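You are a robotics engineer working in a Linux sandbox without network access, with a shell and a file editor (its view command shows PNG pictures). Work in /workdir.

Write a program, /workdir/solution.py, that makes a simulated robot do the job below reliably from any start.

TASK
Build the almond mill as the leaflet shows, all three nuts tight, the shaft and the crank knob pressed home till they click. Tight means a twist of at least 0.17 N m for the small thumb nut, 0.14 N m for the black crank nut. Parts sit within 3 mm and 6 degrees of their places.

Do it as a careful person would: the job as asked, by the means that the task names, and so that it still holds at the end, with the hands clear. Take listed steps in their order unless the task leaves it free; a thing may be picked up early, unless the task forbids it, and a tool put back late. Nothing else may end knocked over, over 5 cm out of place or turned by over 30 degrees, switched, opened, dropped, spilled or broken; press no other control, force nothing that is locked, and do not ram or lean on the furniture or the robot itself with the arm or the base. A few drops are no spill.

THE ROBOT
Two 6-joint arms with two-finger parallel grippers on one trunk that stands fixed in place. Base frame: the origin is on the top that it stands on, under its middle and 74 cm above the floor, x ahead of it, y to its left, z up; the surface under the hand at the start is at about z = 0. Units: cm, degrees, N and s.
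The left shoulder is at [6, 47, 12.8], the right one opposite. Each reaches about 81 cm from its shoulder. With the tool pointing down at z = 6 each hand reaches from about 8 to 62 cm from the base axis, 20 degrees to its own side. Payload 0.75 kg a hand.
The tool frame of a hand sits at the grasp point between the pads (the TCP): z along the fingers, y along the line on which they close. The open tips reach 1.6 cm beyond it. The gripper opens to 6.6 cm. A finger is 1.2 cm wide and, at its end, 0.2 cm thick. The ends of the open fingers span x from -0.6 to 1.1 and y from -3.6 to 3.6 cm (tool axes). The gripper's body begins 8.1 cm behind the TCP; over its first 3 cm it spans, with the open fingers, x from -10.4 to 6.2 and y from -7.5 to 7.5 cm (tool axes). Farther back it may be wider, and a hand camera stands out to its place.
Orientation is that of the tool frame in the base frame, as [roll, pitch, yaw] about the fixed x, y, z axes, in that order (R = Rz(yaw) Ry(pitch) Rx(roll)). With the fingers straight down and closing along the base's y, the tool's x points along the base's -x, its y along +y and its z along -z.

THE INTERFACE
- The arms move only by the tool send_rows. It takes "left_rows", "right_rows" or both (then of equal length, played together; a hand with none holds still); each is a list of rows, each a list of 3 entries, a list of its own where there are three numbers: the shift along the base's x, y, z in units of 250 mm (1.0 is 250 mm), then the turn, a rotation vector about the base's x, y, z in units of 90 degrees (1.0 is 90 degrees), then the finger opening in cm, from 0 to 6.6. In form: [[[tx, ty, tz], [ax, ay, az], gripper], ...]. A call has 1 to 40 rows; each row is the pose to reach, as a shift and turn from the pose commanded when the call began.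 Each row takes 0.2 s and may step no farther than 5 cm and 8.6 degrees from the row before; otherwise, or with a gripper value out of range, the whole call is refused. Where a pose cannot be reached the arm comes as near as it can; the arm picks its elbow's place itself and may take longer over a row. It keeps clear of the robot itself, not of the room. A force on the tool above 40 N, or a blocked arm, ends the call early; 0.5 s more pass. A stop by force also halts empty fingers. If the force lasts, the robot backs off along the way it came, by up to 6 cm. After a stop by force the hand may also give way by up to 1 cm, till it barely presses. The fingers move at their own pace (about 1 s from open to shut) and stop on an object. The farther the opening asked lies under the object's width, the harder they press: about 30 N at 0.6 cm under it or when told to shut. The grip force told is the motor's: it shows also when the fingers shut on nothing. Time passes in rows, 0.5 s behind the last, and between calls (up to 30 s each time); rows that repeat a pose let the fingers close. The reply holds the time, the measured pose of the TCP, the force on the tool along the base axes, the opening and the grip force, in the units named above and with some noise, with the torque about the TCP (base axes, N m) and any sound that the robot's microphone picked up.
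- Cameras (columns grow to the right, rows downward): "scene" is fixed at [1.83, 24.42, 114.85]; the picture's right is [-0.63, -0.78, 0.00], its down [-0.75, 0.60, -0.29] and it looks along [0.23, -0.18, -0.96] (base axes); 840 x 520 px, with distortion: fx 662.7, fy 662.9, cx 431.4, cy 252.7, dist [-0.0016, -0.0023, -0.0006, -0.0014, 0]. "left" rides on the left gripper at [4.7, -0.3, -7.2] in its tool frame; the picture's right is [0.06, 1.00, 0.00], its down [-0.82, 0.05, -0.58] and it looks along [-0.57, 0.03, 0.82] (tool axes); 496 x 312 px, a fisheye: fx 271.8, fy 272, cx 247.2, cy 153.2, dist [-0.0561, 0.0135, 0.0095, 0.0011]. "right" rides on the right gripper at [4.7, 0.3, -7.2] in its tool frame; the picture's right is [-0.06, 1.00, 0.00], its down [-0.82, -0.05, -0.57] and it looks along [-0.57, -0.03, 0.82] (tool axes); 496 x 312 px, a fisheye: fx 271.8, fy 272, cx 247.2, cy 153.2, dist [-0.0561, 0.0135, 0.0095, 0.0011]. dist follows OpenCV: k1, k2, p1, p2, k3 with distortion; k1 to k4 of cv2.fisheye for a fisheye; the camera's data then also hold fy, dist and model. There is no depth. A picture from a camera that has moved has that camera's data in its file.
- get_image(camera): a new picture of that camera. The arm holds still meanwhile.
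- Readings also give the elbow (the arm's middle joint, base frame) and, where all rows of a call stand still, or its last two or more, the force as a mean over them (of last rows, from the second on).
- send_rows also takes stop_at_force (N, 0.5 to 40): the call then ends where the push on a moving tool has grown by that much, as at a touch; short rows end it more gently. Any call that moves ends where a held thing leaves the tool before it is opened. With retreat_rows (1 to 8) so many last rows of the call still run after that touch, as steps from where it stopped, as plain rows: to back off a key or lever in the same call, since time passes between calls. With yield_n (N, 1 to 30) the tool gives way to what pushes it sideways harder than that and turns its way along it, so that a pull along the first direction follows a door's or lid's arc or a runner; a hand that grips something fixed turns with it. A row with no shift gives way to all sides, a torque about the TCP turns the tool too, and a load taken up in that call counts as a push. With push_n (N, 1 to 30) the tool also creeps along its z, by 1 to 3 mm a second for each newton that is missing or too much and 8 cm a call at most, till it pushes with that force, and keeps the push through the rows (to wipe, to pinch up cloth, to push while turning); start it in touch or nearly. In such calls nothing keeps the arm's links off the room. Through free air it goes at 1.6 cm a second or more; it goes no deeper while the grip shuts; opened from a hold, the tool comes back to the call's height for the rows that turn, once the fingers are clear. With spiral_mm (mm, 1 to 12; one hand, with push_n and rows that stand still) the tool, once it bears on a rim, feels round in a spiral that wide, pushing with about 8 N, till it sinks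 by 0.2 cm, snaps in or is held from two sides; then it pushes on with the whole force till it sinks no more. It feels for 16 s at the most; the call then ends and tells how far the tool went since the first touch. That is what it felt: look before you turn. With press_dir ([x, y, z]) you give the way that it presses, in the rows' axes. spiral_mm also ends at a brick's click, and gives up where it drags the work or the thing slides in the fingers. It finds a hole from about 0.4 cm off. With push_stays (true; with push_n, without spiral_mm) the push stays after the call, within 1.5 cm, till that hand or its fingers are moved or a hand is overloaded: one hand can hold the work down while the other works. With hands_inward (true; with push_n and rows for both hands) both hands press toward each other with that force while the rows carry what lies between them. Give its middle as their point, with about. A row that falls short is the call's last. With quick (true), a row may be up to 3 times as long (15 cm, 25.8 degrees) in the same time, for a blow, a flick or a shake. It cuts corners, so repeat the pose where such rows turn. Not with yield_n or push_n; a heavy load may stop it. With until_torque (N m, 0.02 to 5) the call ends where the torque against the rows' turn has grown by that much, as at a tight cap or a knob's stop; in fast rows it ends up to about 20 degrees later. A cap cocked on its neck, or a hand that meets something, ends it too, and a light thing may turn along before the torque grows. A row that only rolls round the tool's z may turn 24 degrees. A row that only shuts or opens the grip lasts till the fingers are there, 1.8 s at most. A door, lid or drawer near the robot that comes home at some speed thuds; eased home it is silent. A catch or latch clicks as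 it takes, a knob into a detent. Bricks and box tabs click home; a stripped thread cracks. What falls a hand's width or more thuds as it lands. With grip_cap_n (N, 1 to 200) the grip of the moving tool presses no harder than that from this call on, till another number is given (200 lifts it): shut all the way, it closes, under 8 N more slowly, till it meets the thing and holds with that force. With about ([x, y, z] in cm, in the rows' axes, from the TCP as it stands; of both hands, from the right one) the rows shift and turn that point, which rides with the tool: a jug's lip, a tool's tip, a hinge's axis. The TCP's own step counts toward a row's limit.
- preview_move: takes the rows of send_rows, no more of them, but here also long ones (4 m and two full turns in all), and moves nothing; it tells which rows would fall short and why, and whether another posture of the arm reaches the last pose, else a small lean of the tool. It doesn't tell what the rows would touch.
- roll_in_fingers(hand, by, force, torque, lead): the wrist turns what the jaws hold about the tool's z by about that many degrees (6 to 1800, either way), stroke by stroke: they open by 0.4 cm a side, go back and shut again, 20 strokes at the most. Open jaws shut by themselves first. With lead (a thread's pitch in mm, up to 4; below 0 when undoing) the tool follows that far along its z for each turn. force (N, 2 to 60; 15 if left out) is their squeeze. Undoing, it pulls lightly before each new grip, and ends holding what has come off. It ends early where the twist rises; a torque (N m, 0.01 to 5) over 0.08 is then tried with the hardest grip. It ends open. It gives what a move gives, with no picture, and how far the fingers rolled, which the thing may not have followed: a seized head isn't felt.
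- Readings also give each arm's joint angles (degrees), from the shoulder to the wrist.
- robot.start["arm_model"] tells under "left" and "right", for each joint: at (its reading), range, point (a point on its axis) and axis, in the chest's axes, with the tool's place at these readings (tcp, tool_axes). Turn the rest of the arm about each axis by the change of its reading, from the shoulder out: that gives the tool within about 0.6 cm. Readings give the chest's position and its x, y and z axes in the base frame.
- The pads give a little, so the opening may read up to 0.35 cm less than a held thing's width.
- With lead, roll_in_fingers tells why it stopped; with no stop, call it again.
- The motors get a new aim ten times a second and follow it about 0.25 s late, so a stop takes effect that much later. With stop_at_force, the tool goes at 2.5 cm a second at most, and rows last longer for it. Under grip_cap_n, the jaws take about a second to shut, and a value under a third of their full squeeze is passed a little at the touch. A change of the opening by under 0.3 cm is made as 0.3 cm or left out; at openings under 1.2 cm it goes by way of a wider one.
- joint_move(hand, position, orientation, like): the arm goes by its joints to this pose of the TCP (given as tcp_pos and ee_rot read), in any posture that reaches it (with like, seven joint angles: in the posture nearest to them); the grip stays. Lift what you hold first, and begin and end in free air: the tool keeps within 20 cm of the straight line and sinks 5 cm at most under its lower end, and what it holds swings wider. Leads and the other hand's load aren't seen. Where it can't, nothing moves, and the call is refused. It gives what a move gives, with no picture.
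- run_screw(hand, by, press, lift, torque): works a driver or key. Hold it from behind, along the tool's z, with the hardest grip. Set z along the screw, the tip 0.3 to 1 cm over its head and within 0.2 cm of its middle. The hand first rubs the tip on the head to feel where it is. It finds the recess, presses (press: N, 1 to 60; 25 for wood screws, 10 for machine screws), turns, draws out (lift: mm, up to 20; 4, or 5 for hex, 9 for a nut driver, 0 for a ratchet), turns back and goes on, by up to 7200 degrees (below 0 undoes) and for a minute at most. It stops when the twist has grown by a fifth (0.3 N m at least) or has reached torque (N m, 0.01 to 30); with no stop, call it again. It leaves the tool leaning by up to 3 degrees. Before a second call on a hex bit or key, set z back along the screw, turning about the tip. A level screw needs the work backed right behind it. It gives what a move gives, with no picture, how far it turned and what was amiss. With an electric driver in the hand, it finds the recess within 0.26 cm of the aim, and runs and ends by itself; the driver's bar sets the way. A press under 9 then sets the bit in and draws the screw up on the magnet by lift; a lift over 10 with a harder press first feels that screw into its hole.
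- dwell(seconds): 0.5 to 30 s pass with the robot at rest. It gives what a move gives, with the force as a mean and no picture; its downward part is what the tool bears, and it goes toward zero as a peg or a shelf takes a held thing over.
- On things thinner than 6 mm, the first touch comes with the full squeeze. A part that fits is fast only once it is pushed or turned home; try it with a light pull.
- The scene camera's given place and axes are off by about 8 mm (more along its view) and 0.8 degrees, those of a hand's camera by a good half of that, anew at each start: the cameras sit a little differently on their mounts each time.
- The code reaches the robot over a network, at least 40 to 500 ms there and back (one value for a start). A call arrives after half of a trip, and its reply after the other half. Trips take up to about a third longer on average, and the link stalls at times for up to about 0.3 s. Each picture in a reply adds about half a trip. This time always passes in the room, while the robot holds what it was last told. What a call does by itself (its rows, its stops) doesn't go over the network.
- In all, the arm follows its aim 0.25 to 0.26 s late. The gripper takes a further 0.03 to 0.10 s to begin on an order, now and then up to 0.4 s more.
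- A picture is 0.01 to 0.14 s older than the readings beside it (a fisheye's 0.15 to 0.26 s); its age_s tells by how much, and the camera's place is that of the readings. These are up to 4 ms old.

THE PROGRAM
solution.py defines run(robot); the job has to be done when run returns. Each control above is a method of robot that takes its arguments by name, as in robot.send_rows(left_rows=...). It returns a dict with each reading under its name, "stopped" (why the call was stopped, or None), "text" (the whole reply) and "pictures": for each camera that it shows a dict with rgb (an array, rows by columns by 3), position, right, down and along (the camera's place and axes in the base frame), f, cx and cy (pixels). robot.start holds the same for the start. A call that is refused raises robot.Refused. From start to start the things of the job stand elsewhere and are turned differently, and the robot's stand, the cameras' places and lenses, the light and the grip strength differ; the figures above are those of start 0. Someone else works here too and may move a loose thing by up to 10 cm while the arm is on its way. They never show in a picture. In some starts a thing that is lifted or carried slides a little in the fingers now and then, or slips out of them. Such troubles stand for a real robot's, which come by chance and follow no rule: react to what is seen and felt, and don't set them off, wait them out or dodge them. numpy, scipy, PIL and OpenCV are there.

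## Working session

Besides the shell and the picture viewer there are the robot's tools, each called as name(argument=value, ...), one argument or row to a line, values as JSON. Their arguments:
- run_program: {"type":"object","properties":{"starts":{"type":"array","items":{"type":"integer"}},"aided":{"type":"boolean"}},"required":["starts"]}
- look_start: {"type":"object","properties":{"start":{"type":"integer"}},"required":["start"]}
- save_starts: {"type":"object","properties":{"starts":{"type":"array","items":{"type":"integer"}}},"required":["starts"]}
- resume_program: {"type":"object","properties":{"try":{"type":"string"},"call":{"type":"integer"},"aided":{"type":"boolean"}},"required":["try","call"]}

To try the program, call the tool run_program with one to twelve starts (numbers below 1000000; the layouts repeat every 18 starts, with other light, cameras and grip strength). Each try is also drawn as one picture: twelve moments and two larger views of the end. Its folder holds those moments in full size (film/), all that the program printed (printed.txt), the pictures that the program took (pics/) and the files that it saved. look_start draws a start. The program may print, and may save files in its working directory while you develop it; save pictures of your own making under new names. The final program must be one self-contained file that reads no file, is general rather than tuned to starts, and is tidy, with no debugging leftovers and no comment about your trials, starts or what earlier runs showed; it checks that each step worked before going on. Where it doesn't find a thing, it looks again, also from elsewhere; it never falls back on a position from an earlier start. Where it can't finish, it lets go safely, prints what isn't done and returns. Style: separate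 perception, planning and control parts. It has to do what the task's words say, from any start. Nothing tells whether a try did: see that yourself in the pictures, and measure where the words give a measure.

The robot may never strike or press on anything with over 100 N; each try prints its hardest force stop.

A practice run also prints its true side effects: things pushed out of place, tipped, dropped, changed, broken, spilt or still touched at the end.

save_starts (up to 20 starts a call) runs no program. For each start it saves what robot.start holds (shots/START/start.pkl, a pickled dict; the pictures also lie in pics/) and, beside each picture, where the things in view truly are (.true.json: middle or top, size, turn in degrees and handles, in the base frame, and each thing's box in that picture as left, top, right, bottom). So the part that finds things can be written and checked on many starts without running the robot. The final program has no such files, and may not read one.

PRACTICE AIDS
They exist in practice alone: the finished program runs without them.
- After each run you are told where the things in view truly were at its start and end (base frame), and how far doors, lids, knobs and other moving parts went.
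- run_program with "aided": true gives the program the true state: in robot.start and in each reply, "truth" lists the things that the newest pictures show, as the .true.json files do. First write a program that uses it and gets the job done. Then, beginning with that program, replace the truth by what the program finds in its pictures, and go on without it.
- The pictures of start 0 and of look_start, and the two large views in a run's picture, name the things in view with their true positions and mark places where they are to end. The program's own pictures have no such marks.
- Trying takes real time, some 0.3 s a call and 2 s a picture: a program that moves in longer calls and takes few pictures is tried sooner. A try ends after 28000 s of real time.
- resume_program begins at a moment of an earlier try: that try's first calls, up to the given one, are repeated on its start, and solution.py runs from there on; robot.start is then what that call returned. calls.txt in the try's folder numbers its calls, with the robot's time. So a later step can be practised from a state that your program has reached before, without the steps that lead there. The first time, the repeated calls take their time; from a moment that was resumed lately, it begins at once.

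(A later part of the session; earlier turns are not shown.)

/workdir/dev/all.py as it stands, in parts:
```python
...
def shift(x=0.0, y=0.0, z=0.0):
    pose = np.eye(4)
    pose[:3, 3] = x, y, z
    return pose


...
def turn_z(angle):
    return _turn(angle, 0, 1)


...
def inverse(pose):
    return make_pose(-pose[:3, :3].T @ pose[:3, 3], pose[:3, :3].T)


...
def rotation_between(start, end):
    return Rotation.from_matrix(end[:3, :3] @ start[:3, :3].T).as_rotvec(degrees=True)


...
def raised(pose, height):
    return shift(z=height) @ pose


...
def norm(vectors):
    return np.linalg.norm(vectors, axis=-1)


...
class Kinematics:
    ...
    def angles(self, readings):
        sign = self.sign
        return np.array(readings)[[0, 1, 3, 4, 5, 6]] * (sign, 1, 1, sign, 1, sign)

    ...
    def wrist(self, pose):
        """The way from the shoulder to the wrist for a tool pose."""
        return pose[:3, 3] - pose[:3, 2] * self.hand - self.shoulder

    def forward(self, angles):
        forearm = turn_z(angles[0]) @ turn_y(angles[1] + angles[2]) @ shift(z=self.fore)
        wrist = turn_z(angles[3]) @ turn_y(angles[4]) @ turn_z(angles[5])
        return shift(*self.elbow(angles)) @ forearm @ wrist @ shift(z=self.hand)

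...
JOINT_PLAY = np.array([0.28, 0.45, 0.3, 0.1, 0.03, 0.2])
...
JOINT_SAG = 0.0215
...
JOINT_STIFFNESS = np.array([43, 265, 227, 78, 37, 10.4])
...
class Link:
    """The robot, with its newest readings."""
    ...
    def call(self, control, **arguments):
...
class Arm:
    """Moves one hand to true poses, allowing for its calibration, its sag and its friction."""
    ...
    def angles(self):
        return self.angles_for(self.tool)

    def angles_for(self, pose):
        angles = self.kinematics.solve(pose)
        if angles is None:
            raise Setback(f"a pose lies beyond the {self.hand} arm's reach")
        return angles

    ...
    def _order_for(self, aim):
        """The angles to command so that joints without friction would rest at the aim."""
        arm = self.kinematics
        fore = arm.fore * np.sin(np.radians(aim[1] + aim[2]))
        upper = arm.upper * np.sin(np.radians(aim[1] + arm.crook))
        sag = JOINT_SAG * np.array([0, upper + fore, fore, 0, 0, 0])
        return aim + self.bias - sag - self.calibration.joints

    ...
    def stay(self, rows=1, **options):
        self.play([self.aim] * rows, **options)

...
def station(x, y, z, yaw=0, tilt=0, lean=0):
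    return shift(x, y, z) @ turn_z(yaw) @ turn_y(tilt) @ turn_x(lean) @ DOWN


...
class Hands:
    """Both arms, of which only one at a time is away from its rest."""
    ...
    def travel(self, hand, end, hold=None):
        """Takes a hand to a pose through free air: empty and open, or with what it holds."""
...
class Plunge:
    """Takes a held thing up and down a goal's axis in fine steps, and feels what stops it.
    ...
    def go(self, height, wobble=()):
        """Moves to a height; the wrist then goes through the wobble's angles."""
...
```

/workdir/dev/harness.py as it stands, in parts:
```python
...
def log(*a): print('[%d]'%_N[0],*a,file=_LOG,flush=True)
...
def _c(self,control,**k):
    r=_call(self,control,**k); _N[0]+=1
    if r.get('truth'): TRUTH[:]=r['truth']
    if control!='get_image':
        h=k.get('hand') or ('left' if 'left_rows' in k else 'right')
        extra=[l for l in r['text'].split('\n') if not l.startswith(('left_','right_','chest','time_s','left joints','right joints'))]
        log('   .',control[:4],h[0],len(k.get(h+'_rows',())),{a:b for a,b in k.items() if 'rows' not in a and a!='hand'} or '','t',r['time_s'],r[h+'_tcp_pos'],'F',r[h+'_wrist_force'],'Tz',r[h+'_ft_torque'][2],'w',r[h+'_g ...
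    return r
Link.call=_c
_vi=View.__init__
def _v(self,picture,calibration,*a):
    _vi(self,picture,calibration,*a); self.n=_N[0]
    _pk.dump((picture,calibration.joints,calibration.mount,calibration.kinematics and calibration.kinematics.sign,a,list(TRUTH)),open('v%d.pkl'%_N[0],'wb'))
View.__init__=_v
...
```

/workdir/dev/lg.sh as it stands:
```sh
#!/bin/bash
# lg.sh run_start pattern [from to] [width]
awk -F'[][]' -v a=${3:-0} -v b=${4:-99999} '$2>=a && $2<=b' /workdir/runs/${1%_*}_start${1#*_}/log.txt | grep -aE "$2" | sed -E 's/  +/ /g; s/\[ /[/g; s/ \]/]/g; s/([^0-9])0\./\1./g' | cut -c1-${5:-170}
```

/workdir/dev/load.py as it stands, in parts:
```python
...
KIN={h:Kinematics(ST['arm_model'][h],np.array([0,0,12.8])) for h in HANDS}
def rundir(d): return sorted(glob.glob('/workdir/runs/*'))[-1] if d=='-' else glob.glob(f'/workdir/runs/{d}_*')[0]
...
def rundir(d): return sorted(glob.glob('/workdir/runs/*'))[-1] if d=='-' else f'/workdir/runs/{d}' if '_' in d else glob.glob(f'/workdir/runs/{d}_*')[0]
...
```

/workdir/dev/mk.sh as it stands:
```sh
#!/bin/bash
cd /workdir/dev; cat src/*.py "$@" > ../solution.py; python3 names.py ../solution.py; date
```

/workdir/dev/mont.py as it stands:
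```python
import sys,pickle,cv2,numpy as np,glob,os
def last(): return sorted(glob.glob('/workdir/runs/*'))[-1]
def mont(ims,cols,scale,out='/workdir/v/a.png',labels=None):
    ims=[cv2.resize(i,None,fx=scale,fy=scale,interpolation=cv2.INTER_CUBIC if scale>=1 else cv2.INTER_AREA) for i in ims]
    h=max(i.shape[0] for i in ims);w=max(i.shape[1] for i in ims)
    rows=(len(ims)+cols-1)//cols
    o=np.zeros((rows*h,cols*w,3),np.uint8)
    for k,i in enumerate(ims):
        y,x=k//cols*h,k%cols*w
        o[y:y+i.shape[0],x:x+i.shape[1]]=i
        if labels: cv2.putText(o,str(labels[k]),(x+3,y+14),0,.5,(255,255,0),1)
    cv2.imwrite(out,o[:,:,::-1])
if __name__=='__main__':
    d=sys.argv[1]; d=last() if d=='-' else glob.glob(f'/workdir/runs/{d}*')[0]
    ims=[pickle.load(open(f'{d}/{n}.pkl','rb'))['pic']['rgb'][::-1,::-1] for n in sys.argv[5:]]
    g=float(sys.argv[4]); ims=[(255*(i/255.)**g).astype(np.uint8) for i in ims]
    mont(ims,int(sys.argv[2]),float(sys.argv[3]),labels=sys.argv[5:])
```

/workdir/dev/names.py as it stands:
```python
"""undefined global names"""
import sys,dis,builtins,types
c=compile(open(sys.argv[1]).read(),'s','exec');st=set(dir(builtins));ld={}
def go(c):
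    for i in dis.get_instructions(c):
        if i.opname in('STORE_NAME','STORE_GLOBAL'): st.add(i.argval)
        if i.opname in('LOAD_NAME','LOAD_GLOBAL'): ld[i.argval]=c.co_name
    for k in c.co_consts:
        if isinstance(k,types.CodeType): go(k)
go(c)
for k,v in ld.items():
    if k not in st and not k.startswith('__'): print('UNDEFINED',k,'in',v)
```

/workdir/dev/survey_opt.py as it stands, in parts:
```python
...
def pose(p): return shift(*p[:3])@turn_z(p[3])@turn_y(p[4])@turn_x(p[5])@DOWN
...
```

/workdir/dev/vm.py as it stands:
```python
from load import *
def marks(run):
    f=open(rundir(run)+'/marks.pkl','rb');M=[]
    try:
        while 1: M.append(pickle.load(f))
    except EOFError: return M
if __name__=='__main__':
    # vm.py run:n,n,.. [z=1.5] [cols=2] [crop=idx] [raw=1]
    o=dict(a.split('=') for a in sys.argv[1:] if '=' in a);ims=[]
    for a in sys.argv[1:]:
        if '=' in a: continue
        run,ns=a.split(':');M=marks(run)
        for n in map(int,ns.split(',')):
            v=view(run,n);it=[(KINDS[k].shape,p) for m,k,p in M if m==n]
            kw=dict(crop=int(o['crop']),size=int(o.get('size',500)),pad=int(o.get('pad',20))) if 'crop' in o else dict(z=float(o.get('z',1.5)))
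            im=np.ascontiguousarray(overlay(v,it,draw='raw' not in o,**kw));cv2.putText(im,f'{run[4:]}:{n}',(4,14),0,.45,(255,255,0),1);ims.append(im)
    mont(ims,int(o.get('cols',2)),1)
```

```bash
cd /workdir/dev; cat src/30_plan.py; cat src/00_geometry.py | grep -E '^def |^[A-Z]+ =' ; grep -a ' join ' /workdir/runs/026_start38/log.txt | head -3; ls x*.py; nproc; free -g | head -2
```

```text
# ======================================================================================
# PLANNING
# ======================================================================================

FARTHEST = 0.985
OVERHANG = 11.5
FITTER = "left"
TILTS = (0, 7, -7, 15, -15, 25, -25, 35, -35, 45, -45)


@dataclass
class Choice:
    """A grip with its tilt, the tool's pose for it, and how much speaks against it."""

    cost: float
    hand: str
    grip: Grip
    tilt: float
    tool: np.ndarray


NO_CHOICE = Choice(np.inf, None, None, 0, None)


class Planner:
    """Chooses grips, places and ways that the arms reach and that touch nothing."""

    def __init__(self, kinematics, things):
        self.kinematics, self.things = kinematics, things
        self.clutter = lambda points: np.zeros(len(points))

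    def posture_cost(self, hand, tool):
        arm = self.kinematics[hand]
        angles = arm.solve(tool)
        if angles is None:
            return np.inf
        room = np.minimum(angles - arm.limits[:, 0], arm.limits[:, 1] - angles)
        stretch = norm(arm.wrist(tool)) / (arm.upper + arm.fore)
        if (room.min() < 5 or stretch > FARTHEST or angles[4] < 15 or abs(angles[3]) > 100
                or arm.overhang(angles) > OVERHANG):
            return np.inf
        return (max(0, stretch - 0.95) * 30 + max(0, 35 - angles[4]) / 20
                + max(0, 20 - room.min()) / 15 + abs(angles[5]) / 400 + abs(angles[3]) / 200
                + max(0, arm.overhang(angles) - OVERHANG + 2) / 2)

    def contact_cost(self, points, margin, ignored=()):
        """Grows as the points come nearer than the margin to a thing."""
        gaps = []
        for thing in self.things:
            shape, pose = thing.body
            near = norm(points[:, :2] - pose[:2, 3]) < shape.radius + margin + 1
            if near.any() and thing not in ignored:
                gaps.append(shape.clearance(apply(inverse(pose), points[near])).min())
        return float(np.sum(np.maximum(0, 1 - np.array(gaps) / margin) ** 2))

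    def tool_cost(self, hand, tool, opening, rise, ignored=()):
        """What speaks against a tool pose and against the way straight up from it."""
        cost = max(self.posture_cost(hand, tool), self.posture_cost(hand, raised(tool, rise)))
        if not np.isfinite(cost):
            return cost
        body, fingers = apply(tool, HAND_POINTS), apply(tool, both_fingers(FINGER_POINTS, opening))
        mill = [thing for thing in self.things if thing.fitted]
        return (cost + 6 * self.contact_cost(body, 1.5, mill) + 2 * self.contact_cost(body, 0.1)
                + 3 * self.contact_cost(fingers, 0.8, [*ignored, *mill])
                + 6 * max(0, 1.5 - body[:, 2].min()) ** 2
                + 6 * self.clutter(np.vstack([body, fingers])).max())

    def best_turn(self, hand, kind, pose, held, opening, rise, ignored=(), liking=None):
        """The best tool pose, with its cost, among the turns that leave a part looking alike."""
        options = []
        for yaw in np.arange(0, 360, kind.period or 15):
            tool = pose @ turn_z(yaw) @ held
            cost = self.tool_cost(hand, tool, opening, rise, ignored)
            options.append((cost + (liking(tool) if liking else 0), tool))
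        return min(options, key=first)

    def transfer(self, hand, thing, goal, rise, tilt_cost=0.12):
        """The best grip with which one hand takes a thing from its place to a goal."""
        best = NO_CHOICE
        for tilt, grip in itertools.product(TILTS, thing.kind.grips):
            cost = abs(tilt) * tilt_cost
            if cost < best.cost:
                held = grip.tool(tilt)
                taking, tool = self.best_turn(hand, thing.kind, thing.pose, held, grip.opening,
                                              4.0, [thing])
                cost += taking
            if cost < best.cost:
                cost += self.best_turn(hand, thing.kind, goal, held, grip.width + 0.8, rise,
                                       [thing])[0]
            if cost < best.cost:
                best = Choice(cost, hand, grip, tilt, tool)
        return best

    def free_spots(self, thing, hand):
        """Places where a hand can set a thing down for the fitting hand, the best first."""
        spots = np.array([(x, y, 0.0) for x in range(14, 46, 2) for y in range(-8, 46, 2)])
        shape, room = thing.kind.shape, np.full(len(spots), 5.0)
        radius = norm(shape.hull[:, :2] - shape.middle[:2]).max()
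        for other in self.things:
            if other is not thing:
                clearance = other.kind.shape.clearance(apply(inverse(other.pose), spots + UP / 2))
                room = np.minimum(room, clearance - radius - min(other.kind.shape.height, 10) / 4)
        reaches = np.array([norm(spots[:, :2] - self.kinematics[name].shoulder[:2])
                            for name in (hand, FITTER)])
        costs = (norm(spots - thing.pose[:3, 3]) / 15 + (5 - room) ** 2 / 5
                 + np.maximum(0, np.abs(reaches - 43) - 11).sum(0))
        usable = (room > 0) & (self.clutter(spots) < 0.1)
        while usable.any():
            spot = spots[np.where(usable, costs, np.inf).argmin()]
            usable &= norm(spots - spot) > 4
            yield upright(spot, yaw_of(thing.pose)) @ shift(*-shape.middle[:2])

    def staging(self, thing):
        """A choice and a free place that bring a thing to where the fitting hand can take it."""
        best = (np.inf, NO_CHOICE, None)
        for rank, *spots in zip(range(4), *(self.free_spots(thing, hand) for hand in HANDS)):
            for hand, spot in zip(HANDS, spots) if best[0] > rank else ():
                choice = self.transfer(hand, thing, spot, 3.0, tilt_cost=0.05)
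                best = min(best, (choice.cost + 0.3 * rank, choice, spot), key=first)
        return best[1:]

    def delivery(self, thing, goal, rise):
        """How to take a thing toward its goal: a choice, and a place if it has to stop between."""
        direct = self.transfer(FITTER, thing, goal, rise)
        if direct.cost > 0.8 and thing.pose[2, 3] < 0.3:
            staged, spot = self.staging(thing)
            if np.isfinite(staged.cost):
                second = self.transfer(FITTER, Thing(thing.kind, spot), goal, rise)
                if staged.cost + second.cost + 0.5 < direct.cost:
                    return staged, spot
        return direct, None

    def vantage(self, hands, point, distance, liking=None):
        """A hand and a tool pose from which its camera has a point between the open fingers."""
        best = (np.inf, None, None)
        for tilt, hand, yaw in itertools.product((10, -10, 30, -25), hands, range(0, 360, 20)):
            tool = shift(*point) @ turn_z(yaw) @ turn_y(tilt) @ DOWN @ shift(0.4 * distance - 3, 0, -distance)
            cost = abs(tilt - 10) / 40 + (liking(tool) if liking else 0)
            if cost < best[0]:
                best = min(best, (cost + self.tool_cost(hand, tool, WIDEST, 0), hand, tool),
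                           key=first)
        return best[1:]

    def overview(self, hand, tool):
        """A pose near a tool pose that is clear of all things, with the camera over the pads."""
        aside = apply(tool, PAD) - apply(tool, self.kinematics[hand].camera)
        if norm(aside[:2]) < 2.5:
            aside = tool[:3, 0]
        options = []
        for rise in np.arange(3, 12, 1.5):
            pose = self.within_reach(hand, shift(*4.5 * unit(aside[:2]), rise) @ tool)
            fingers = apply(pose, both_fingers(FINGER_POINTS, WIDEST))
            points = np.vstack([fingers, apply(pose, HAND_POINTS)])
            options.append((self.contact_cost(points, 1.5) + self.clutter(points).max() + rise / 100, pose))
        return min(options, key=first)[1]

    def within_reach(self, hand, tool):
        """The pose, moved level to or from the shoulder as far as the arm needs it."""
        arm = self.kinematics[hand]
        wrist = arm.wrist(tool)
        allowed = np.sqrt(max((FARTHEST * (arm.upper + arm.fore)) ** 2 - wrist[2] ** 2, 1))
        tool = shift(*unit(wrist[:2]) * min(0, allowed - norm(wrist[:2]))) @ tool
        while (angles := arm.solve(tool))[1] < 0 and arm.overhang(angles) > OVERHANG:
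            tool = shift(*unit(wrist[:2]) / 2) @ tool
        return tool

    def route(self, hand, start, end, opening, load=None, ignored=()):
        """Poses that lead up, across and down; load: points carried, in the tool's axes."""
        arm = self.kinematics[hand]
        points = np.vstack([HAND_POINTS[::3], both_fingers(FINGER_POINTS[::2], opening)]
                           + ([] if load is None else [load]))
        options = []
        lowest = min(start[2, 3], end[2, 3])
        for level in np.arange(lowest, max(lowest + 4, 36), 2.5):
            ends = [[self.within_reach(hand, raised(pose, rise))
                     for rise in np.linspace(0, max(0, level - pose[2, 3]), 6)]
                    for pose in (start, end)]
            here, there = (arm.solve(column[-1]) for column in ends)
            count = int(np.abs((there - here) * (1, 1, 1, 0.5, 0.5, 0.3)).max() / 2.5) + 3
            across = [self.within_reach(hand, arm.forward(angles))
                      for angles in np.linspace(here, there, count)]
            swept = np.vstack([apply(pose, points) for pose in across])
            cost = (self.contact_cost(swept, 3.0, ignored) + self.clutter(swept).max()
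                    + max(0, 3 - swept[:, 2].min()))
            options.append((cost + 0.004 * level, ends[0] + across + ends[1][::-1]))
            if cost < 0.01:
                break
        return min(options, key=first)[1]


HANDS = ("left", "right")
UP = np.array([0.0, 0.0, 1.0])
DOWN = np.diag([-1.0, 1.0, -1.0, 1.0])
def first(option):
def shift(x=0.0, y=0.0, z=0.0):
def _turn(angle, i, j):
def turn_x(angle):
def turn_y(angle):
def turn_z(angle):
def make_pose(position, rotation):
def inverse(pose):
def apply(pose, points):
def twist(six):
def rotation_between(start, end):
def blend(start, end, share):
def raised(pose, height):
def heading(vector):
def yaw_of(pose):
def tilt_of(pose):
def upright(position, yaw=0.0):
def wrap(angle, period=360.0):
def norm(vectors):
def unit(vectors):
def flat_distance(a, b):
def circle(radius, count, z=0.0):
[3]    . join l 0 {'position': [32.88830624181066, 20.261060785014546, 31.049545455309154], 'orientation': [-178.36406228006874, -20.531968719591685, -110.11096373295291], 'like': [35.0, 1.2, 0.0, 77.6, 19.3, 95.9, 107.8]} t 7.5 [33.04, 20.06, 29.81] F [3.1, -3.2, 0.7] Tz -0.04 w 6.59 0.0
[25]    . join r 0 {'position': [36.824444559466535, -10.848874620157114, 30.79942903172563], 'orientation': [-168.86648318977518, -20.551611010626935, -9.97021789060098], 'like': [54.7, 11.9, 0.0, 64.2, -13.0, 86.2, -118.0]} t 51.7 [36.87, -11.01, 29.8] F [-5.6, -9.2, -7.2] Tz -0.07 w 6.59 0.0
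x0.py
x1.py
x2.py
x3.py
x4.py
x5.py
x6.py
x7.py
x8.py
2
               total        used        free      shared  buff/cache   available
Mem:               3           0           3           0           0           3
```

```bash
cd /workdir/dev; python3 - <<'E'
import json
for t in json.load(open('/workdir/shots/0/pics/000_scene.true.json'))['things'] if isinstance(json.load(open('/workdir/shots/0/pics/000_scene.true.json')),dict) else json.load(open('/workdir/shots/0/pics/000_scene.true.json')): print(t['name'],t.get('centre'),end='; ')
E
python3 - <<'E'
s=open('/workdir/dev/harness.py').read()
s=s.replace("""    if control!='get_image':
""","""    with open('calls.pkl','ab') as f: _pk.dump((_N[0],control,k,{a:b for a,b in r.items() if a not in('pictures','truth','arm_model')},_ORD[:]),f)
    _ORD[:]=[]
    if control!='get_image':
""")
s=s.replace("Link.call=_c\n","""Link.call=_c
_ORD=[];_sd=Arm._send
def _s(self,orders,**k): _ORD[:]=[np.array(orders),self.bias,self.calibration.joints];return _sd(self,orders,**k)
Arm._send=_s
""")
open('/workdir/dev/harness.py','w').write(s)
E
cat > x9.py <<'E'

def run(robot):
    link=Link(robot);hands=Hands(link,[]);rng=np.random.default_rng(0)
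    hands.away={'left'}
    def jm(arm,aim):
        o=arm._order_for(aim);pose=arm.kinematics.forward(o);s=arm.kinematics.sign
        _ORD[:]=[np.array([o]),arm.bias,arm.calibration.joints]
        link.call("joint_move",hand='left',position=pose[:3,3].tolist(),orientation=Rotation.from_matrix(pose[:3,:3]).as_euler("xyz",True).tolist(),like=[s*o[0],o[1],0,o[2],s*o[3],o[4],s*o[5]]);arm.order=o
    for P in [(34,10,15,-50,0),(34,10,21,-50,0),(34,3,21,-50,0),(34,10,21,-50,-30),(30,17,15,-50,0)]:
        g=station(*P);log('POSTURE',P)
        arm=hands.travel('left',raised(g,2));arm.bias[:]=0
        pl=Plunge(arm,inverse(g)@shift(*g[:3,3]),shift(*g[:3,3]),0)
        for c in range(4):
            for h in (1.2,.4,0,-.3,-.6):
                pl.go(h)
                if c%2: arm.stay(3,touching=True)
        q=arm.angles_for(g)
        for c in range(2):
            for h,sg in ((1.2,-1),(.4,1),(0,1),(-.3,1)):
                try: jm(arm,arm.angles_for(raised(g,h))+sg*JOINT_PLAY*(0,1,1,0,0,0))
                except Setback as s: log('REF',s)
E
./mk.sh harness.py x9.py
```

```text
mill base [35.1, 9.7, 4.5]; side panel [40.6, 26.5, 2.9]; side panel [44.6, 26.5, 2.9]; side panel [48.6, 26.5, 2.9]; meal drawer [14.6, 11.1, 2.4]; green deck plate [44.7, 48.4, 1.1]; cone burr [42.8, -15.3, 1.1]; ring burr [15.8, -8.7, 1.1]; feed worm [24.7, -25.8, 1.1]; copper hopper [53.8, -20.3, 2.4]; black bridge [39.4, -25.7, 0.7]; brass bush [49.2, 7.3, 0.8]; mill crank [13.9, -1.2, 1.1]; copper spacer [18.5, -27.5, 0.4]; small thumb nut [12.6, 36.4, 0.8]; small thumb nut [22.8, 31.7, 0.8]; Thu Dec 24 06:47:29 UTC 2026
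```

run_program(
  starts=[0,1],
  aided=true,
)

```text
start 0: the program ran to its end; ended at 256 s after 196 calls; force stops 0; side effects: none; picture: runs/027_start0/film.png
truly, at the start (base frame, cm): mill base middle [35.1, 9.7, 4.5], turned -81.0 degrees; side panel middle [40.6, 26.5, 2.9], turned -90.0 degrees; side panel middle [44.6, 26.5, 2.9], turned -90.0 degrees; side panel middle [48.6, 26.5, 2.9], turned -90.0 degrees; meal drawer middle [14.6, 11.1, 2.4], turned -176.0 degrees; green deck plate middle [44.7, 48.4, 1.1], turned -112.0 degrees; cone burr middle [42.8, -15.3, 1.1], turned -162.0 degrees; ring burr middle [15.8, -8.7, 1.1], turned -176.0 degrees; feed worm middle [24.7, -25.8, 1.1], turned -54.0 degrees; copper hopper middle [53.8, -20.3, 2.4], turned 97.0 degrees; black bridge middle [39.4, -25.7, 0.7], turned 146.0 degrees; brass bush middle [49.2, 7.3, 0.8], turned 128.0 degrees; mill crank middle [13.9, -1.2, 1.1], turned 178.0 degrees; copper spacer middle [18.5, -27.5, 0.4], turned 46.0 degrees; small thumb nut middle [12.6, 36.4, 0.8], turned -168.0 degrees; small thumb nut middle [22.8, 31.7, 0.8], turned -32.0 degrees
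truly, at the end (base frame, cm): mill base middle [35.1, 9.7, 4.5], turned -81.0 degrees; side panel middle [40.6, 26.5, 2.9], turned -90.0 degrees; side panel middle [44.6, 26.5, 2.9], turned -90.0 degrees; side panel middle [48.6, 26.5, 2.9], turned -90.0 degrees; meal drawer middle [14.6, 11.1, 2.4], turned -176.0 degrees; green deck plate middle [44.7, 48.4, 1.1], turned -112.0 degrees; cone burr middle [42.8, -15.3, 1.1], turned -162.0 degrees; ring burr middle [15.8, -8.7, 1.1], turned -176.0 degrees; feed worm middle [24.7, -25.8, 1.1], turned -54.0 degrees; copper hopper middle [53.8, -20.3, 2.4], turned 97.0 degrees; black bridge middle [39.4, -25.7, 0.7], turned 146.0 degrees; brass bush middle [49.2, 7.3, 0.8], turned 128.0 degrees; mill crank middle [13.9, -1.2, 1.1], turned 178.0 degrees; copper spacer middle [18.5, -27.5, 0.4], turned 46.0 degrees; small thumb nut middle [12.6, 36.4, 0.8], turned -168.0 degrees; small thumb nut middle [22.8, 31.7, 0.8], turned -32.0 degrees

start 1: the program ran to its end; ended at 219 s after 196 calls; force stops 0; side effects: none; picture: runs/027_start1/film.png
truly, at the start (base frame, cm): mill base middle [27.8, 12.8, 4.5], turned -75.0 degrees; side panel middle [40.6, 26.5, 2.9], turned -90.0 degrees; side panel middle [44.6, 26.5, 2.9], turned -90.0 degrees; side panel middle [48.6, 26.5, 2.9], turned -90.0 degrees; meal drawer middle [24.4, 35.3, 2.4], turned 2.0 degrees; green deck plate middle [45.1, 49.9, 1.1], turned -162.0 degrees; cone burr middle [11.3, 8.7, 1.1], turned -105.0 degrees; ring burr middle [20.5, -3.9, 1.1], turned -61.0 degrees; feed worm middle [31.2, -16.0, 1.1], turned -91.0 degrees; copper hopper middle [54.1, -21.6, 2.4], turned 99.0 degrees; black bridge middle [39.8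, -8.1, 0.7], turned 112.0 degrees; brass bush middle [47.4, 11.1, 0.8], turned 48.0 degrees; mill crank middle [24.0, -15.9, 1.1], turned -75.0 degrees; copper spacer middle [42.0, 13.3, 0.4], turned -62.0 degrees; small thumb nut middle [33.6, 27.7, 0.8], turned 126.0 degrees; small thumb nut middle [7.9, 15.0, 0.8], turned 90.0 degrees
truly, at the end (base frame, cm): mill base middle [27.8, 12.8, 4.5], turned -75.0 degrees; side panel middle [40.6, 26.5, 2.9], turned -90.0 degrees; side panel middle [44.6, 26.5, 2.9], turned -90.0 degrees; side panel middle [48.6, 26.5, 2.9], turned -90.0 degrees; meal drawer middle [24.4, 35.3, 2.4], turned 2.0 degrees; green deck plate middle [45.1, 49.9, 1.1], turned -162.0 degrees; cone burr middle [11.3, 8.7, 1.1], turned -105.0 degrees; ring burr middle [20.5, -3.9, 1.1], turned -61.0 degrees; feed worm middle [31.2, -16.0, 1.1], turned -91.0 degrees; copper hopper middle [54.1, -21.6, 2.4], turned 99.0 degrees; black bridge middle [39.8, -8.1, 0.7], turned 112.0 degrees; brass bush middle [47.4, 11.1, 0.8], turned 48.0 degrees; mill crank middle [24.0, -15.9, 1.1], turned -75.0 degrees; copper spacer middle [42.0, 13.3, 0.4], turned -62.0 degrees; small thumb nut middle [33.6, 27.7, 0.8], turned 126.0 degrees; small thumb nut middle [7.9, 15.0, 0.8], turned 90.0 degrees
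```

```bash
cd /workdir/dev; cat >> load.py <<'E'
def calls(run):
    f=open(rundir(run)+'/calls.pkl','rb');M=[]
    try:
        while 1: M.append(pickle.load(f))
    except EOFError: return M
def jac(k,q):
    T=k.forward(q);J=[]
    for d in 1e-3*np.eye(6):
        U=k.forward(q+d);J.append(np.r_[(U-T)[:3,3]/100/np.radians(1e-3),rotation_between(T,U)/1e-3])
    return np.array(J)
E
cat > an9.py <<'E'
from load import *
k=KIN['left'];print(k.upper,k.fore,k.hand)
C=calls(sys.argv[1]);a,b=map(int,sys.argv[2:4]);t0=0
for n,c,kw,r,o in C:
    q=k.angles(r['left_joint angles']);W=np.r_[r['left_wrist_force'],r['left_ft_torque']];tau=-jac(k,q)@W
    if o and a<=n<=b:
        fore=k.fore*np.sin(np.radians(q[1]+q[2]));up=k.upper*np.sin(np.radians(q[1]+k.crook));sag=JOINT_SAG*np.array([0,up+fore,fore,0,0,0])
        lead=o[0][-1]+sag-q
        print(n,c[:4],len(o[0]),'%.1f'%(r['time_s']-t0),r['left_tcp_pos'][2],W,'tau',tau,'lead',lead,'c-o',(np.degrees(tau/JOINT_STIFFNESS)-lead)[1:3])
    t0=r['time_s']
E
python3 an9.py 027_start0 1 42 | sed -E 's/  +/ /g; s/\[ /[/g; s/ \]/]/g; s/([^0-9])0\./\1./g'
```

```text
30.584417601124922 30.008347172078633 19.97485669535579
1 send 12 3.0 17.05 [1.1 .4 2.7 .08 .12 .07] tau [-.59 1.1 .75 -.17 -.07 .07] lead [-.27 .35 .58 -.1 -.31 .51] c-o [-.11 -.39]
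3 send 3 1.3 15.91 [5.4 -6.7 .8 .06 .11 -.1] tau [-.03 -.01 2.07 -.01 1.6 -.1] lead [-.12 -.55 .61 .13 -.23 .04] c-o [.54 -.08]
4 send 3 1.3 15.51 [2.2 -.7 3.5 .06 .12 -.03] tau [-.59 1.46 1.36 -.21 .26 -.03] lead [-.13 .4 .58 -.04 -.03 .02] c-o [-.08 -.23]
5 send 3 1.4 15.18 [1.1 -.4 1.7 .05 .13 -.08] tau [-.22 .65 .62 -.06 .08 -.08] lead [-.15 .51 .55 . -.11 .1] c-o [-.37 -.39]
6 send 3 1.3 14.83 [1.5 -1.2 2.7 .06 .11 -.11] tau [-.11 1.1 1.13 -.06 .26 -.11] lead [-.15 .56 .35 -.01 -.02 .1] c-o [-.32 -.06]
7 send 3 1.3 14.61 [-.1 .4 2.5 .1 .12 -.12] tau [.05 1.02 .5 -.01 -.23 -.12] lead [-.14 .69 .41 -.02 -.04 .11] c-o [-.47 -.28]
8 send 4 1.5 15.95 [-.3 .1 -4.4 -.1 -.03 .04] tau [.04 -1.93 -1.28 .08 .04 .04] lead [-.14 -.59 -.59 -.01 .17 .11] c-o [.17 .27]
9 send 3 1.4 16.06 [-1.3 .8 -2.9 -.11 -.04 .09] tau [.17 -1.19 -1.08 .15 -.18 .09] lead [-.14 -.58 -.4 -.01 -.03 .11] c-o [.32 .12]
10 send 3 1.3 15.68 [.2 -1.1 3.1 .08 .07 -.03] tau [.26 1.31 1.06 .1 .1 -.03] lead [-.18 .6 .58 -.04 -.13 .07] c-o [-.31 -.31]
11 send 3 1.3 15.65 [.9 -1.5 3.8 .05 .08 -.01] tau [.1 1.63 1.45 .07 .27 -.01] lead [-.18 .59 .48 -.04 -.13 .07] c-o [-.24 -.11]
12 send 3 1.4 15.18 [.3 .1 2.8 -.08 .05 .06] tau [-.2 1.33 .89 .03 .06 .06] lead [-.21 .81 -.05 .04 .29 -.07] c-o [-.52 .28]
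13 send 3 1.3 15.15 [-1.4 .9 1.9 -.08 .03 .06] tau [.21 .96 .25 .19 -.26 .06] lead [-.21 .8 -.05 .04 .29 -.07] c-o [-.59 .11]
14 send 3 1.3 14.84 [1. .2 3.2 .03 .07 -.07] tau [-.36 1.41 .99 -.16 .02 -.07] lead [-.2 .75 .14 .02 .18 -.07] c-o [-.45 .11]
15 send 3 1.3 14.82 [.1 .7 2. -.02 -.01 -.03] tau [-.2 .96 .5 -.1 -.08 -.03] lead [-.2 .65 .14 .02 .18 .03] c-o [-.44 -.01]
16 send 3 1.4 14.57 [.3 .7 1.2 . .12 -.05] tau [-.26 .49 .19 -.04 -.15 -.05] lead [-.19 .59 .41 .01 -.14 .04] c-o [-.49 -.36]
17 send 3 1.3 14.54 [-.6 1.3 1.8 . .04 -.05] tau [-.09 .84 .18 -.04 -.3 -.05] lead [-.19 .59 .41 .01 -.14 .04] c-o [-.41 -.37]
18 send 4 1.5 15.85 [1.1 -.3 -4. -.02 -.15 -.03] tau [-.29 -1.78 -.89 -.24 .28 -.03] lead [-.19 -.79 -.49 -. .07 -.05] c-o [.4 .27]
19 send 3 1.4 15.48 [2.3 -1.6 2. -.01 .14 -.06] tau [-.34 .78 1.14 -.07 .46 -.06] lead [-.24 .59 .18 .02 .27 -.02] c-o [-.43 .11]
20 send 3 1.3 15.08 [1.8 -1.2 3. .02 .09 -.09] tau [-.24 1.28 1.31 -.1 .34 -.09] lead [-.21 .71 .05 -.07 .29 .03] c-o [-.43 .28]
21 send 3 1.3 14.76 [1.1 .1 2.4 -.02 .05 -.08] tau [-.36 1.09 .84 -.15 .1 -.08] lead [-.09 .65 .15 -.1 .18 .15] c-o [-.42 .07]
22 send 3 1.6 14.44 [-1.5 2.4 1. -.1 -.03 .01] tau [-.13 .61 -.28 -.01 -.47 .01] lead [-.15 .59 .01 .05 .26 .06] c-o [-.46 -.08]
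23 send 4 1.5 15.91 [.5 -.1 -3.7 .01 . -.03] tau [-.13 -1.74 -1.03 -.07 .06 -.03] lead [-.11 -.59 -.59 .03 .27 .04] c-o [.21 .33]
24 send 3 1.3 15.95 [1.2 .2 -4.4 -.04 -.01 -.04] tau [-.46 -2.02 -1.16 -.2 .14 -.04] lead [-.11 -.58 -.5 .03 .27 .04] c-o [.14 .2]
25 send 3 1.3 15.58 [1.6 -.8 2.8 -.01 .07 -.04] tau [-.33 1.22 1.18 -.1 .29 -.04] lead [-.14 .69 .18 .12 .07 -.02] c-o [-.43 .12]
26 send 3 1.4 15.55 [-.8 .2 1.9 -.01 .06 -.07] tau [.31 .87 .39 .15 -.15 -.07] lead [-.14 .69 .18 .12 .07 -.02] c-o [-.5 -.08]
27 send 3 1.3 15.24 [1.4 -.3 3.7 .04 .1 -.03] tau [-.4 1.6 1.27 -.14 .13 -.03] lead [-.14 .81 .15 .12 .09 -.02] c-o [-.46 .17]
28 send 3 1.3 15.21 [.3 .3 1.9 .03 .12 -.06] tau [-.13 .79 .46 -.02 -.11 -.06] lead [-.14 .8 .15 .02 .09 -.02] c-o [-.63 -.04]
29 send 3 1.3 14.86 [.5 -.1 2.1 .02 .11 -.01] tau [-.15 .88 .63 . -.01 -.01] lead [-.21 .85 .04 .17 .18 -.11] c-o [-.66 .12]
30 send 3 1.4 14.83 [1.4 -.2 2.9 .08 .11 -.06] tau [-.4 1.19 .97 -.17 .07 -.06] lead [-.21 .85 .05 .17 .18 -.01] c-o [-.59 .2]
31 send 3 1.3 14.53 [.1 -1.3 3.1 .04 .09 -.02] tau [.35 1.33 1.1 .18 .13 -.02] lead [-.2 .59 .31 .15 -.14 .] c-o [-.3 -.03]
32 send 3 1.3 14.5 [1.1 -1.4 2.8 .06 .1 -.05] tau [.03 1.16 1.15 .03 .24 -.05] lead [-.2 .59 .31 .15 -.14 .] c-o [-.34 -.02]
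33 join 1 1.0 15.84 [.4 .3 -4.4 -.03 -.08 .08] tau [-.31 -1.97 -1.23 -.14 .08 .08] lead [.21 -.92 -.27 -.1 -.15 .31] c-o [.5 -.04]
34 join 1 1.0 15.26 [3.3 -4.5 2.2 .1 -.02 .05] tau [-.02 .82 1.88 -.06 1.05 .05] lead [.21 .12 .53 -.1 . .21] c-o [.05 -.05]
35 join 1 .9 14.9 [2.6 -3.9 2.8 .14 .01 .04] tau [.08 1.09 1.82 -.02 .82 .04] lead [.21 .21 .45 -.1 .09 .21] c-o [.02 .01]
36 join 1 1.0 14.66 [1.2 -3.3 2.5 .12 . .04] tau [.44 1. 1.45 .14 .57 .04] lead [.21 .29 .41 -.1 -.05 .21] c-o [-.07 -.04]
37 join 1 1.0 15.8 [.3 -1.1 -3.7 -.13 . .02] tau [.18 -1.65 -.76 .16 .32 .02] lead [.21 -.83 -.47 -.1 .15 .21] c-o [.47 .28]
38 join 1 .9 15.37 [1.6 -3.1 2.5 .11 .01 .13] tau [.14 .98 1.44 .07 .59 .13] lead [.21 .22 .63 -.1 -.2 .21] c-o [-.01 -.26]
39 join 1 1.0 15.06 [1.9 -3.2 3.3 .16 -.03 .07] tau [.12 1.34 1.74 -.03 .63 .07] lead [.21 .31 .65 . -.21 .21] c-o [-.02 -.21]
40 join 1 .9 14.82 [.5 -1.9 2. .14 -.03 .05] tau [.29 .8 .93 .05 .27 .05] lead [.21 .39 .61 . -.25 .21] c-o [-.22 -.37]
41 send 8 2.3 22.9 [-7.3 6.7 -5. -.06 -.12 .09] tau [.74 -1.22 -2.88 .28 -1.83 .09] lead [.32 .54 -.69 .1 .32 .18] c-o [-.8 -.04]
42 send 3 1.4 22.06 [8.7 -10.2 3.9 .07 .11 -.03] tau [-.34 .45 3.26 -.11 2.56 -.03] lead [-.15 -.9 .8 .11 -.31 -.06] c-o [1. .02]
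```

```bash
cd /workdir/dev; cat > an9b.py <<'E'
from load import *
k=KIN['left']
for run in ('027_start0','027_start1'):
  C=[c for c in calls(run) if c[4]];i=0;print(run)
  for p in range(5):
    seg=C[i+1:i+39];i+=39
    P=np.array([c[3]['left_tcp_pos'] for c in seg]);q=k.angles(seg[5][3]['left_joint angles']);u=turn_z(q[0])[:2,:2]
    xy=(P[:,:2]-P[:30,:2].mean(0))@u;ts=np.array([(-jac(k,k.angles(c[3]['left_joint angles']))[:,:3]@c[3]['left_wrist_force'])[1] for c in seg])
    idx=[0,1,2,3,4,5,7,9,11,13,15,16,17,18,19,20,22,24,26,28];h=np.tile([1.2,.4,0,-.3,-.6],4);dn=h<1
    e=P[idx,2]-h
    print(' span %.1f'%norm(k.wrist(k.forward(q))),'rows: rad,tan sd',xy[idx][dn].std(0),'z sd %.2f'%e[dn].std(),'tau dn %.2f+-%.2f max %.2f up %.2f'%(ts[idx][dn].mean(),ts[idx][dn].std(),ts.max(),ts[idx][~dn][1:].mean()),'| jm rad',xy[30:,0],'z',P[30:,2]-np.tile([1.2,.4,0,-.3],2)-e[dn].mean())
E
python3 an9b.py | sed -E 's/  +/ /g; s/\[ /[/g; s/ \]/]/g; s/([^0-9])0\./\1./g'
```

```text
027_start0
 span 51.6 rows: rad,tan sd [.04 .03] z sd .06 tau dn 1.16+-.34 max 1.72 up -1.88 | jm rad [. .1 .1 .07 .04 .08 .08 .06] z [-.51 -.29 -.25 -.19 -.55 -.18 -.09 -.03]
 span 54.5 rows: rad,tan sd [.03 .01] z sd .10 tau dn 1.10+-.52 max 2.09 up -2.04 | jm rad [-.03 .04 .04 .03 -.04 .03 .03 .02] z [-.08 -.16 -.13 -.24 -.2 -.15 -.31 -.43]
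 span 59.6 rows: rad,tan sd [.07 .03] z sd .16 tau dn .41+-1.46 max 2.07 up -1.99 | jm rad [-.18 .1 .17 .22 -.15 .12 .16 .24] z [1.07 -.09 -.66 -.79 1.2 -.13 -.74 -1.01]
 span 44.9 rows: rad,tan sd [.03 .04] z sd .09 tau dn 1.30+-.33 max 1.99 up -2.19 | jm rad [-.08 .04 -.03 .04 -.04 .05 -.01 .04] z [-.43 .11 .01 .07 -.38 -.14 -.12 .]
 span 44.8 rows: rad,tan sd [.04 .01] z sd .04 tau dn 1.11+-.31 max 1.58 up -1.54 | jm rad [.01 .05 .02 .03 -.02 .05 .02 .02] z [-.31 -.03 .03 .05 -.36 .04 .05 .09]
027_start1
 span 51.8 rows: rad,tan sd [.05 .02] z sd .08 tau dn 1.09+-.56 max 1.71 up -1.70 | jm rad [.06 .06 .09 -.01 .03 .05 .11 .06] z [-.44 -.07 -.01 -.06 -.29 -.21 -.03 -.1]
 span 54.5 rows: rad,tan sd [.03 .03] z sd .10 tau dn .80+-.39 max 1.56 up -1.81 | jm rad [.01 .08 .09 .1 .03 .05 .05 .08] z [-.04 -.05 -.07 -.13 -.21 -.18 -.19 -.25]
 span 59.6 rows: rad,tan sd [.07 .19] z sd .22 tau dn -.01+-1.09 max 1.51 up -1.90 | jm rad [-5.25 -5.27 -5.29 -5.34 -5.31 -5.34 -5.34 -5.33] z [.28 .38 .08 -.2 -1.98 -1.49 .78 1.12]
 span 44.2 rows: rad,tan sd [.04 .09] z sd .57 tau dn .36+-1.20 max 1.48 up .73 | jm rad [-7.93 -7.89 -7.92 -7.95 -7.97 -8.05 -7.89 -7.88] z [-5.32 -5.33 -5.67 -5.88 -7.65 -7.26 -5.1 -4.76]Traceback (most recent call last):
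  File "/workdir/dev/an9b.py", line 11, in <module>
    print(' span %.1f'%norm(k.wrist(k.forward(q))),'rows: rad,tan sd',xy[idx][dn].std(0),'z sd %.2f'%e[dn].std(),'tau dn %.2f+-%.2f max %.2f up %.2f'%(ts[idx][dn].mean(),ts[idx][dn].std(),ts.max(),ts[idx][~dn][1:].mean()),'| jm rad',xy[30:,0],'z',P[30:,2]-np.tile([1.2,.4,0,-.3],2)-e[dn].mean())
                                                                                                                                                                                                                                                       ~~~~~~~~^~~~~~~~~~~~~~~~~~~~~~~~~~
ValueError: operands could not be broadcast together with shapes (0,) (8,) 
```

```bash
cd /workdir/dev; grep -a REF /workdir/runs/027_start1/log.txt | head -3; python3 vm.py 026_start38:355,358,517,541,605,658 z=1.6 cols=2; ./lg.sh 026_38 ' go ' 572 643 150 | awk '{print $1,$3,$5,$7,$8,$(NF-2),$(NF-1),$NF}' | awk '$2<1.3' | head -40
```

```text
[110] REF the robot refused joint_move: it found no way there; nothing moved
[110] REF the robot refused joint_move: it found no way there; nothing moved
[110] REF the robot refused joint_move: it found no way there; nothing moved
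[572] 1.10 .33 [-.03 .01 [.4 -.3 1.6]
[574] 1.08 .42 [.04 .03 [1.5 .2 2.4]
[576] 1.15 .45 [-.06 .07 [.6 -.3 1.]
[578] 1.25 .40 [-.05 .04 [-1.1 1.9 .]
[580] 1.29 .42 [.03 .1 [.8 -2. 2.9]
[596] 1.28 .18 [-. -.02 [-.2 .7 1.]
[597] 1.11 .26 [-.02 -.02 [.2 .3 4.4]
[599] 1.02 .21 [-.03 -.05 [1.4 -1. 3.]
[600] .88 .24 [-.06 -.06 [.2 .9 .8]
[602] 1.00 .33 [.06 -.05 [2.3 -.4 3.7]
[604] 1.00 .40 [.02 -.15 [3.4 -5.8 10.1]
[617] 1.09 .29 [-.07 .06 [4. -3.3 4.2]
[619] 1.03 .29 [.06 .15 [-.6 1.9 -.3]
[621] 1.00 .44 [-.01 .07 [2.2 -1.3 3.6]
[623] 1.09 .43 [-.05 .13 [1.8 -1.3 1.4]
[625] 1.16 .51 [.01 .11 [1.7 -1.5 3.3]
[630] 1.10 .39 [. -.09 [1.9 -1. 2.7]
[632] 1.14 .18 [.04 -.03 [1.1 -3.3 2.3]
[633] .97 .31 [.06 -.05 [2.6 -3. 3.5]
[635] 1.00 .40 [.04 . [-3.6 5.7 -.4]
[637] 1.05 .38 [.08 -.16 [.2 1.1 1.4]
[639] 1.08 .40 [.15 -.09 [.6 -.7 2.2]
[641] 1.13 .40 [.02 -.02 [.7 -.5 2.3]
[643] 1.17 .38 [.06 -.06 [.9 -1.9 2.8]
```

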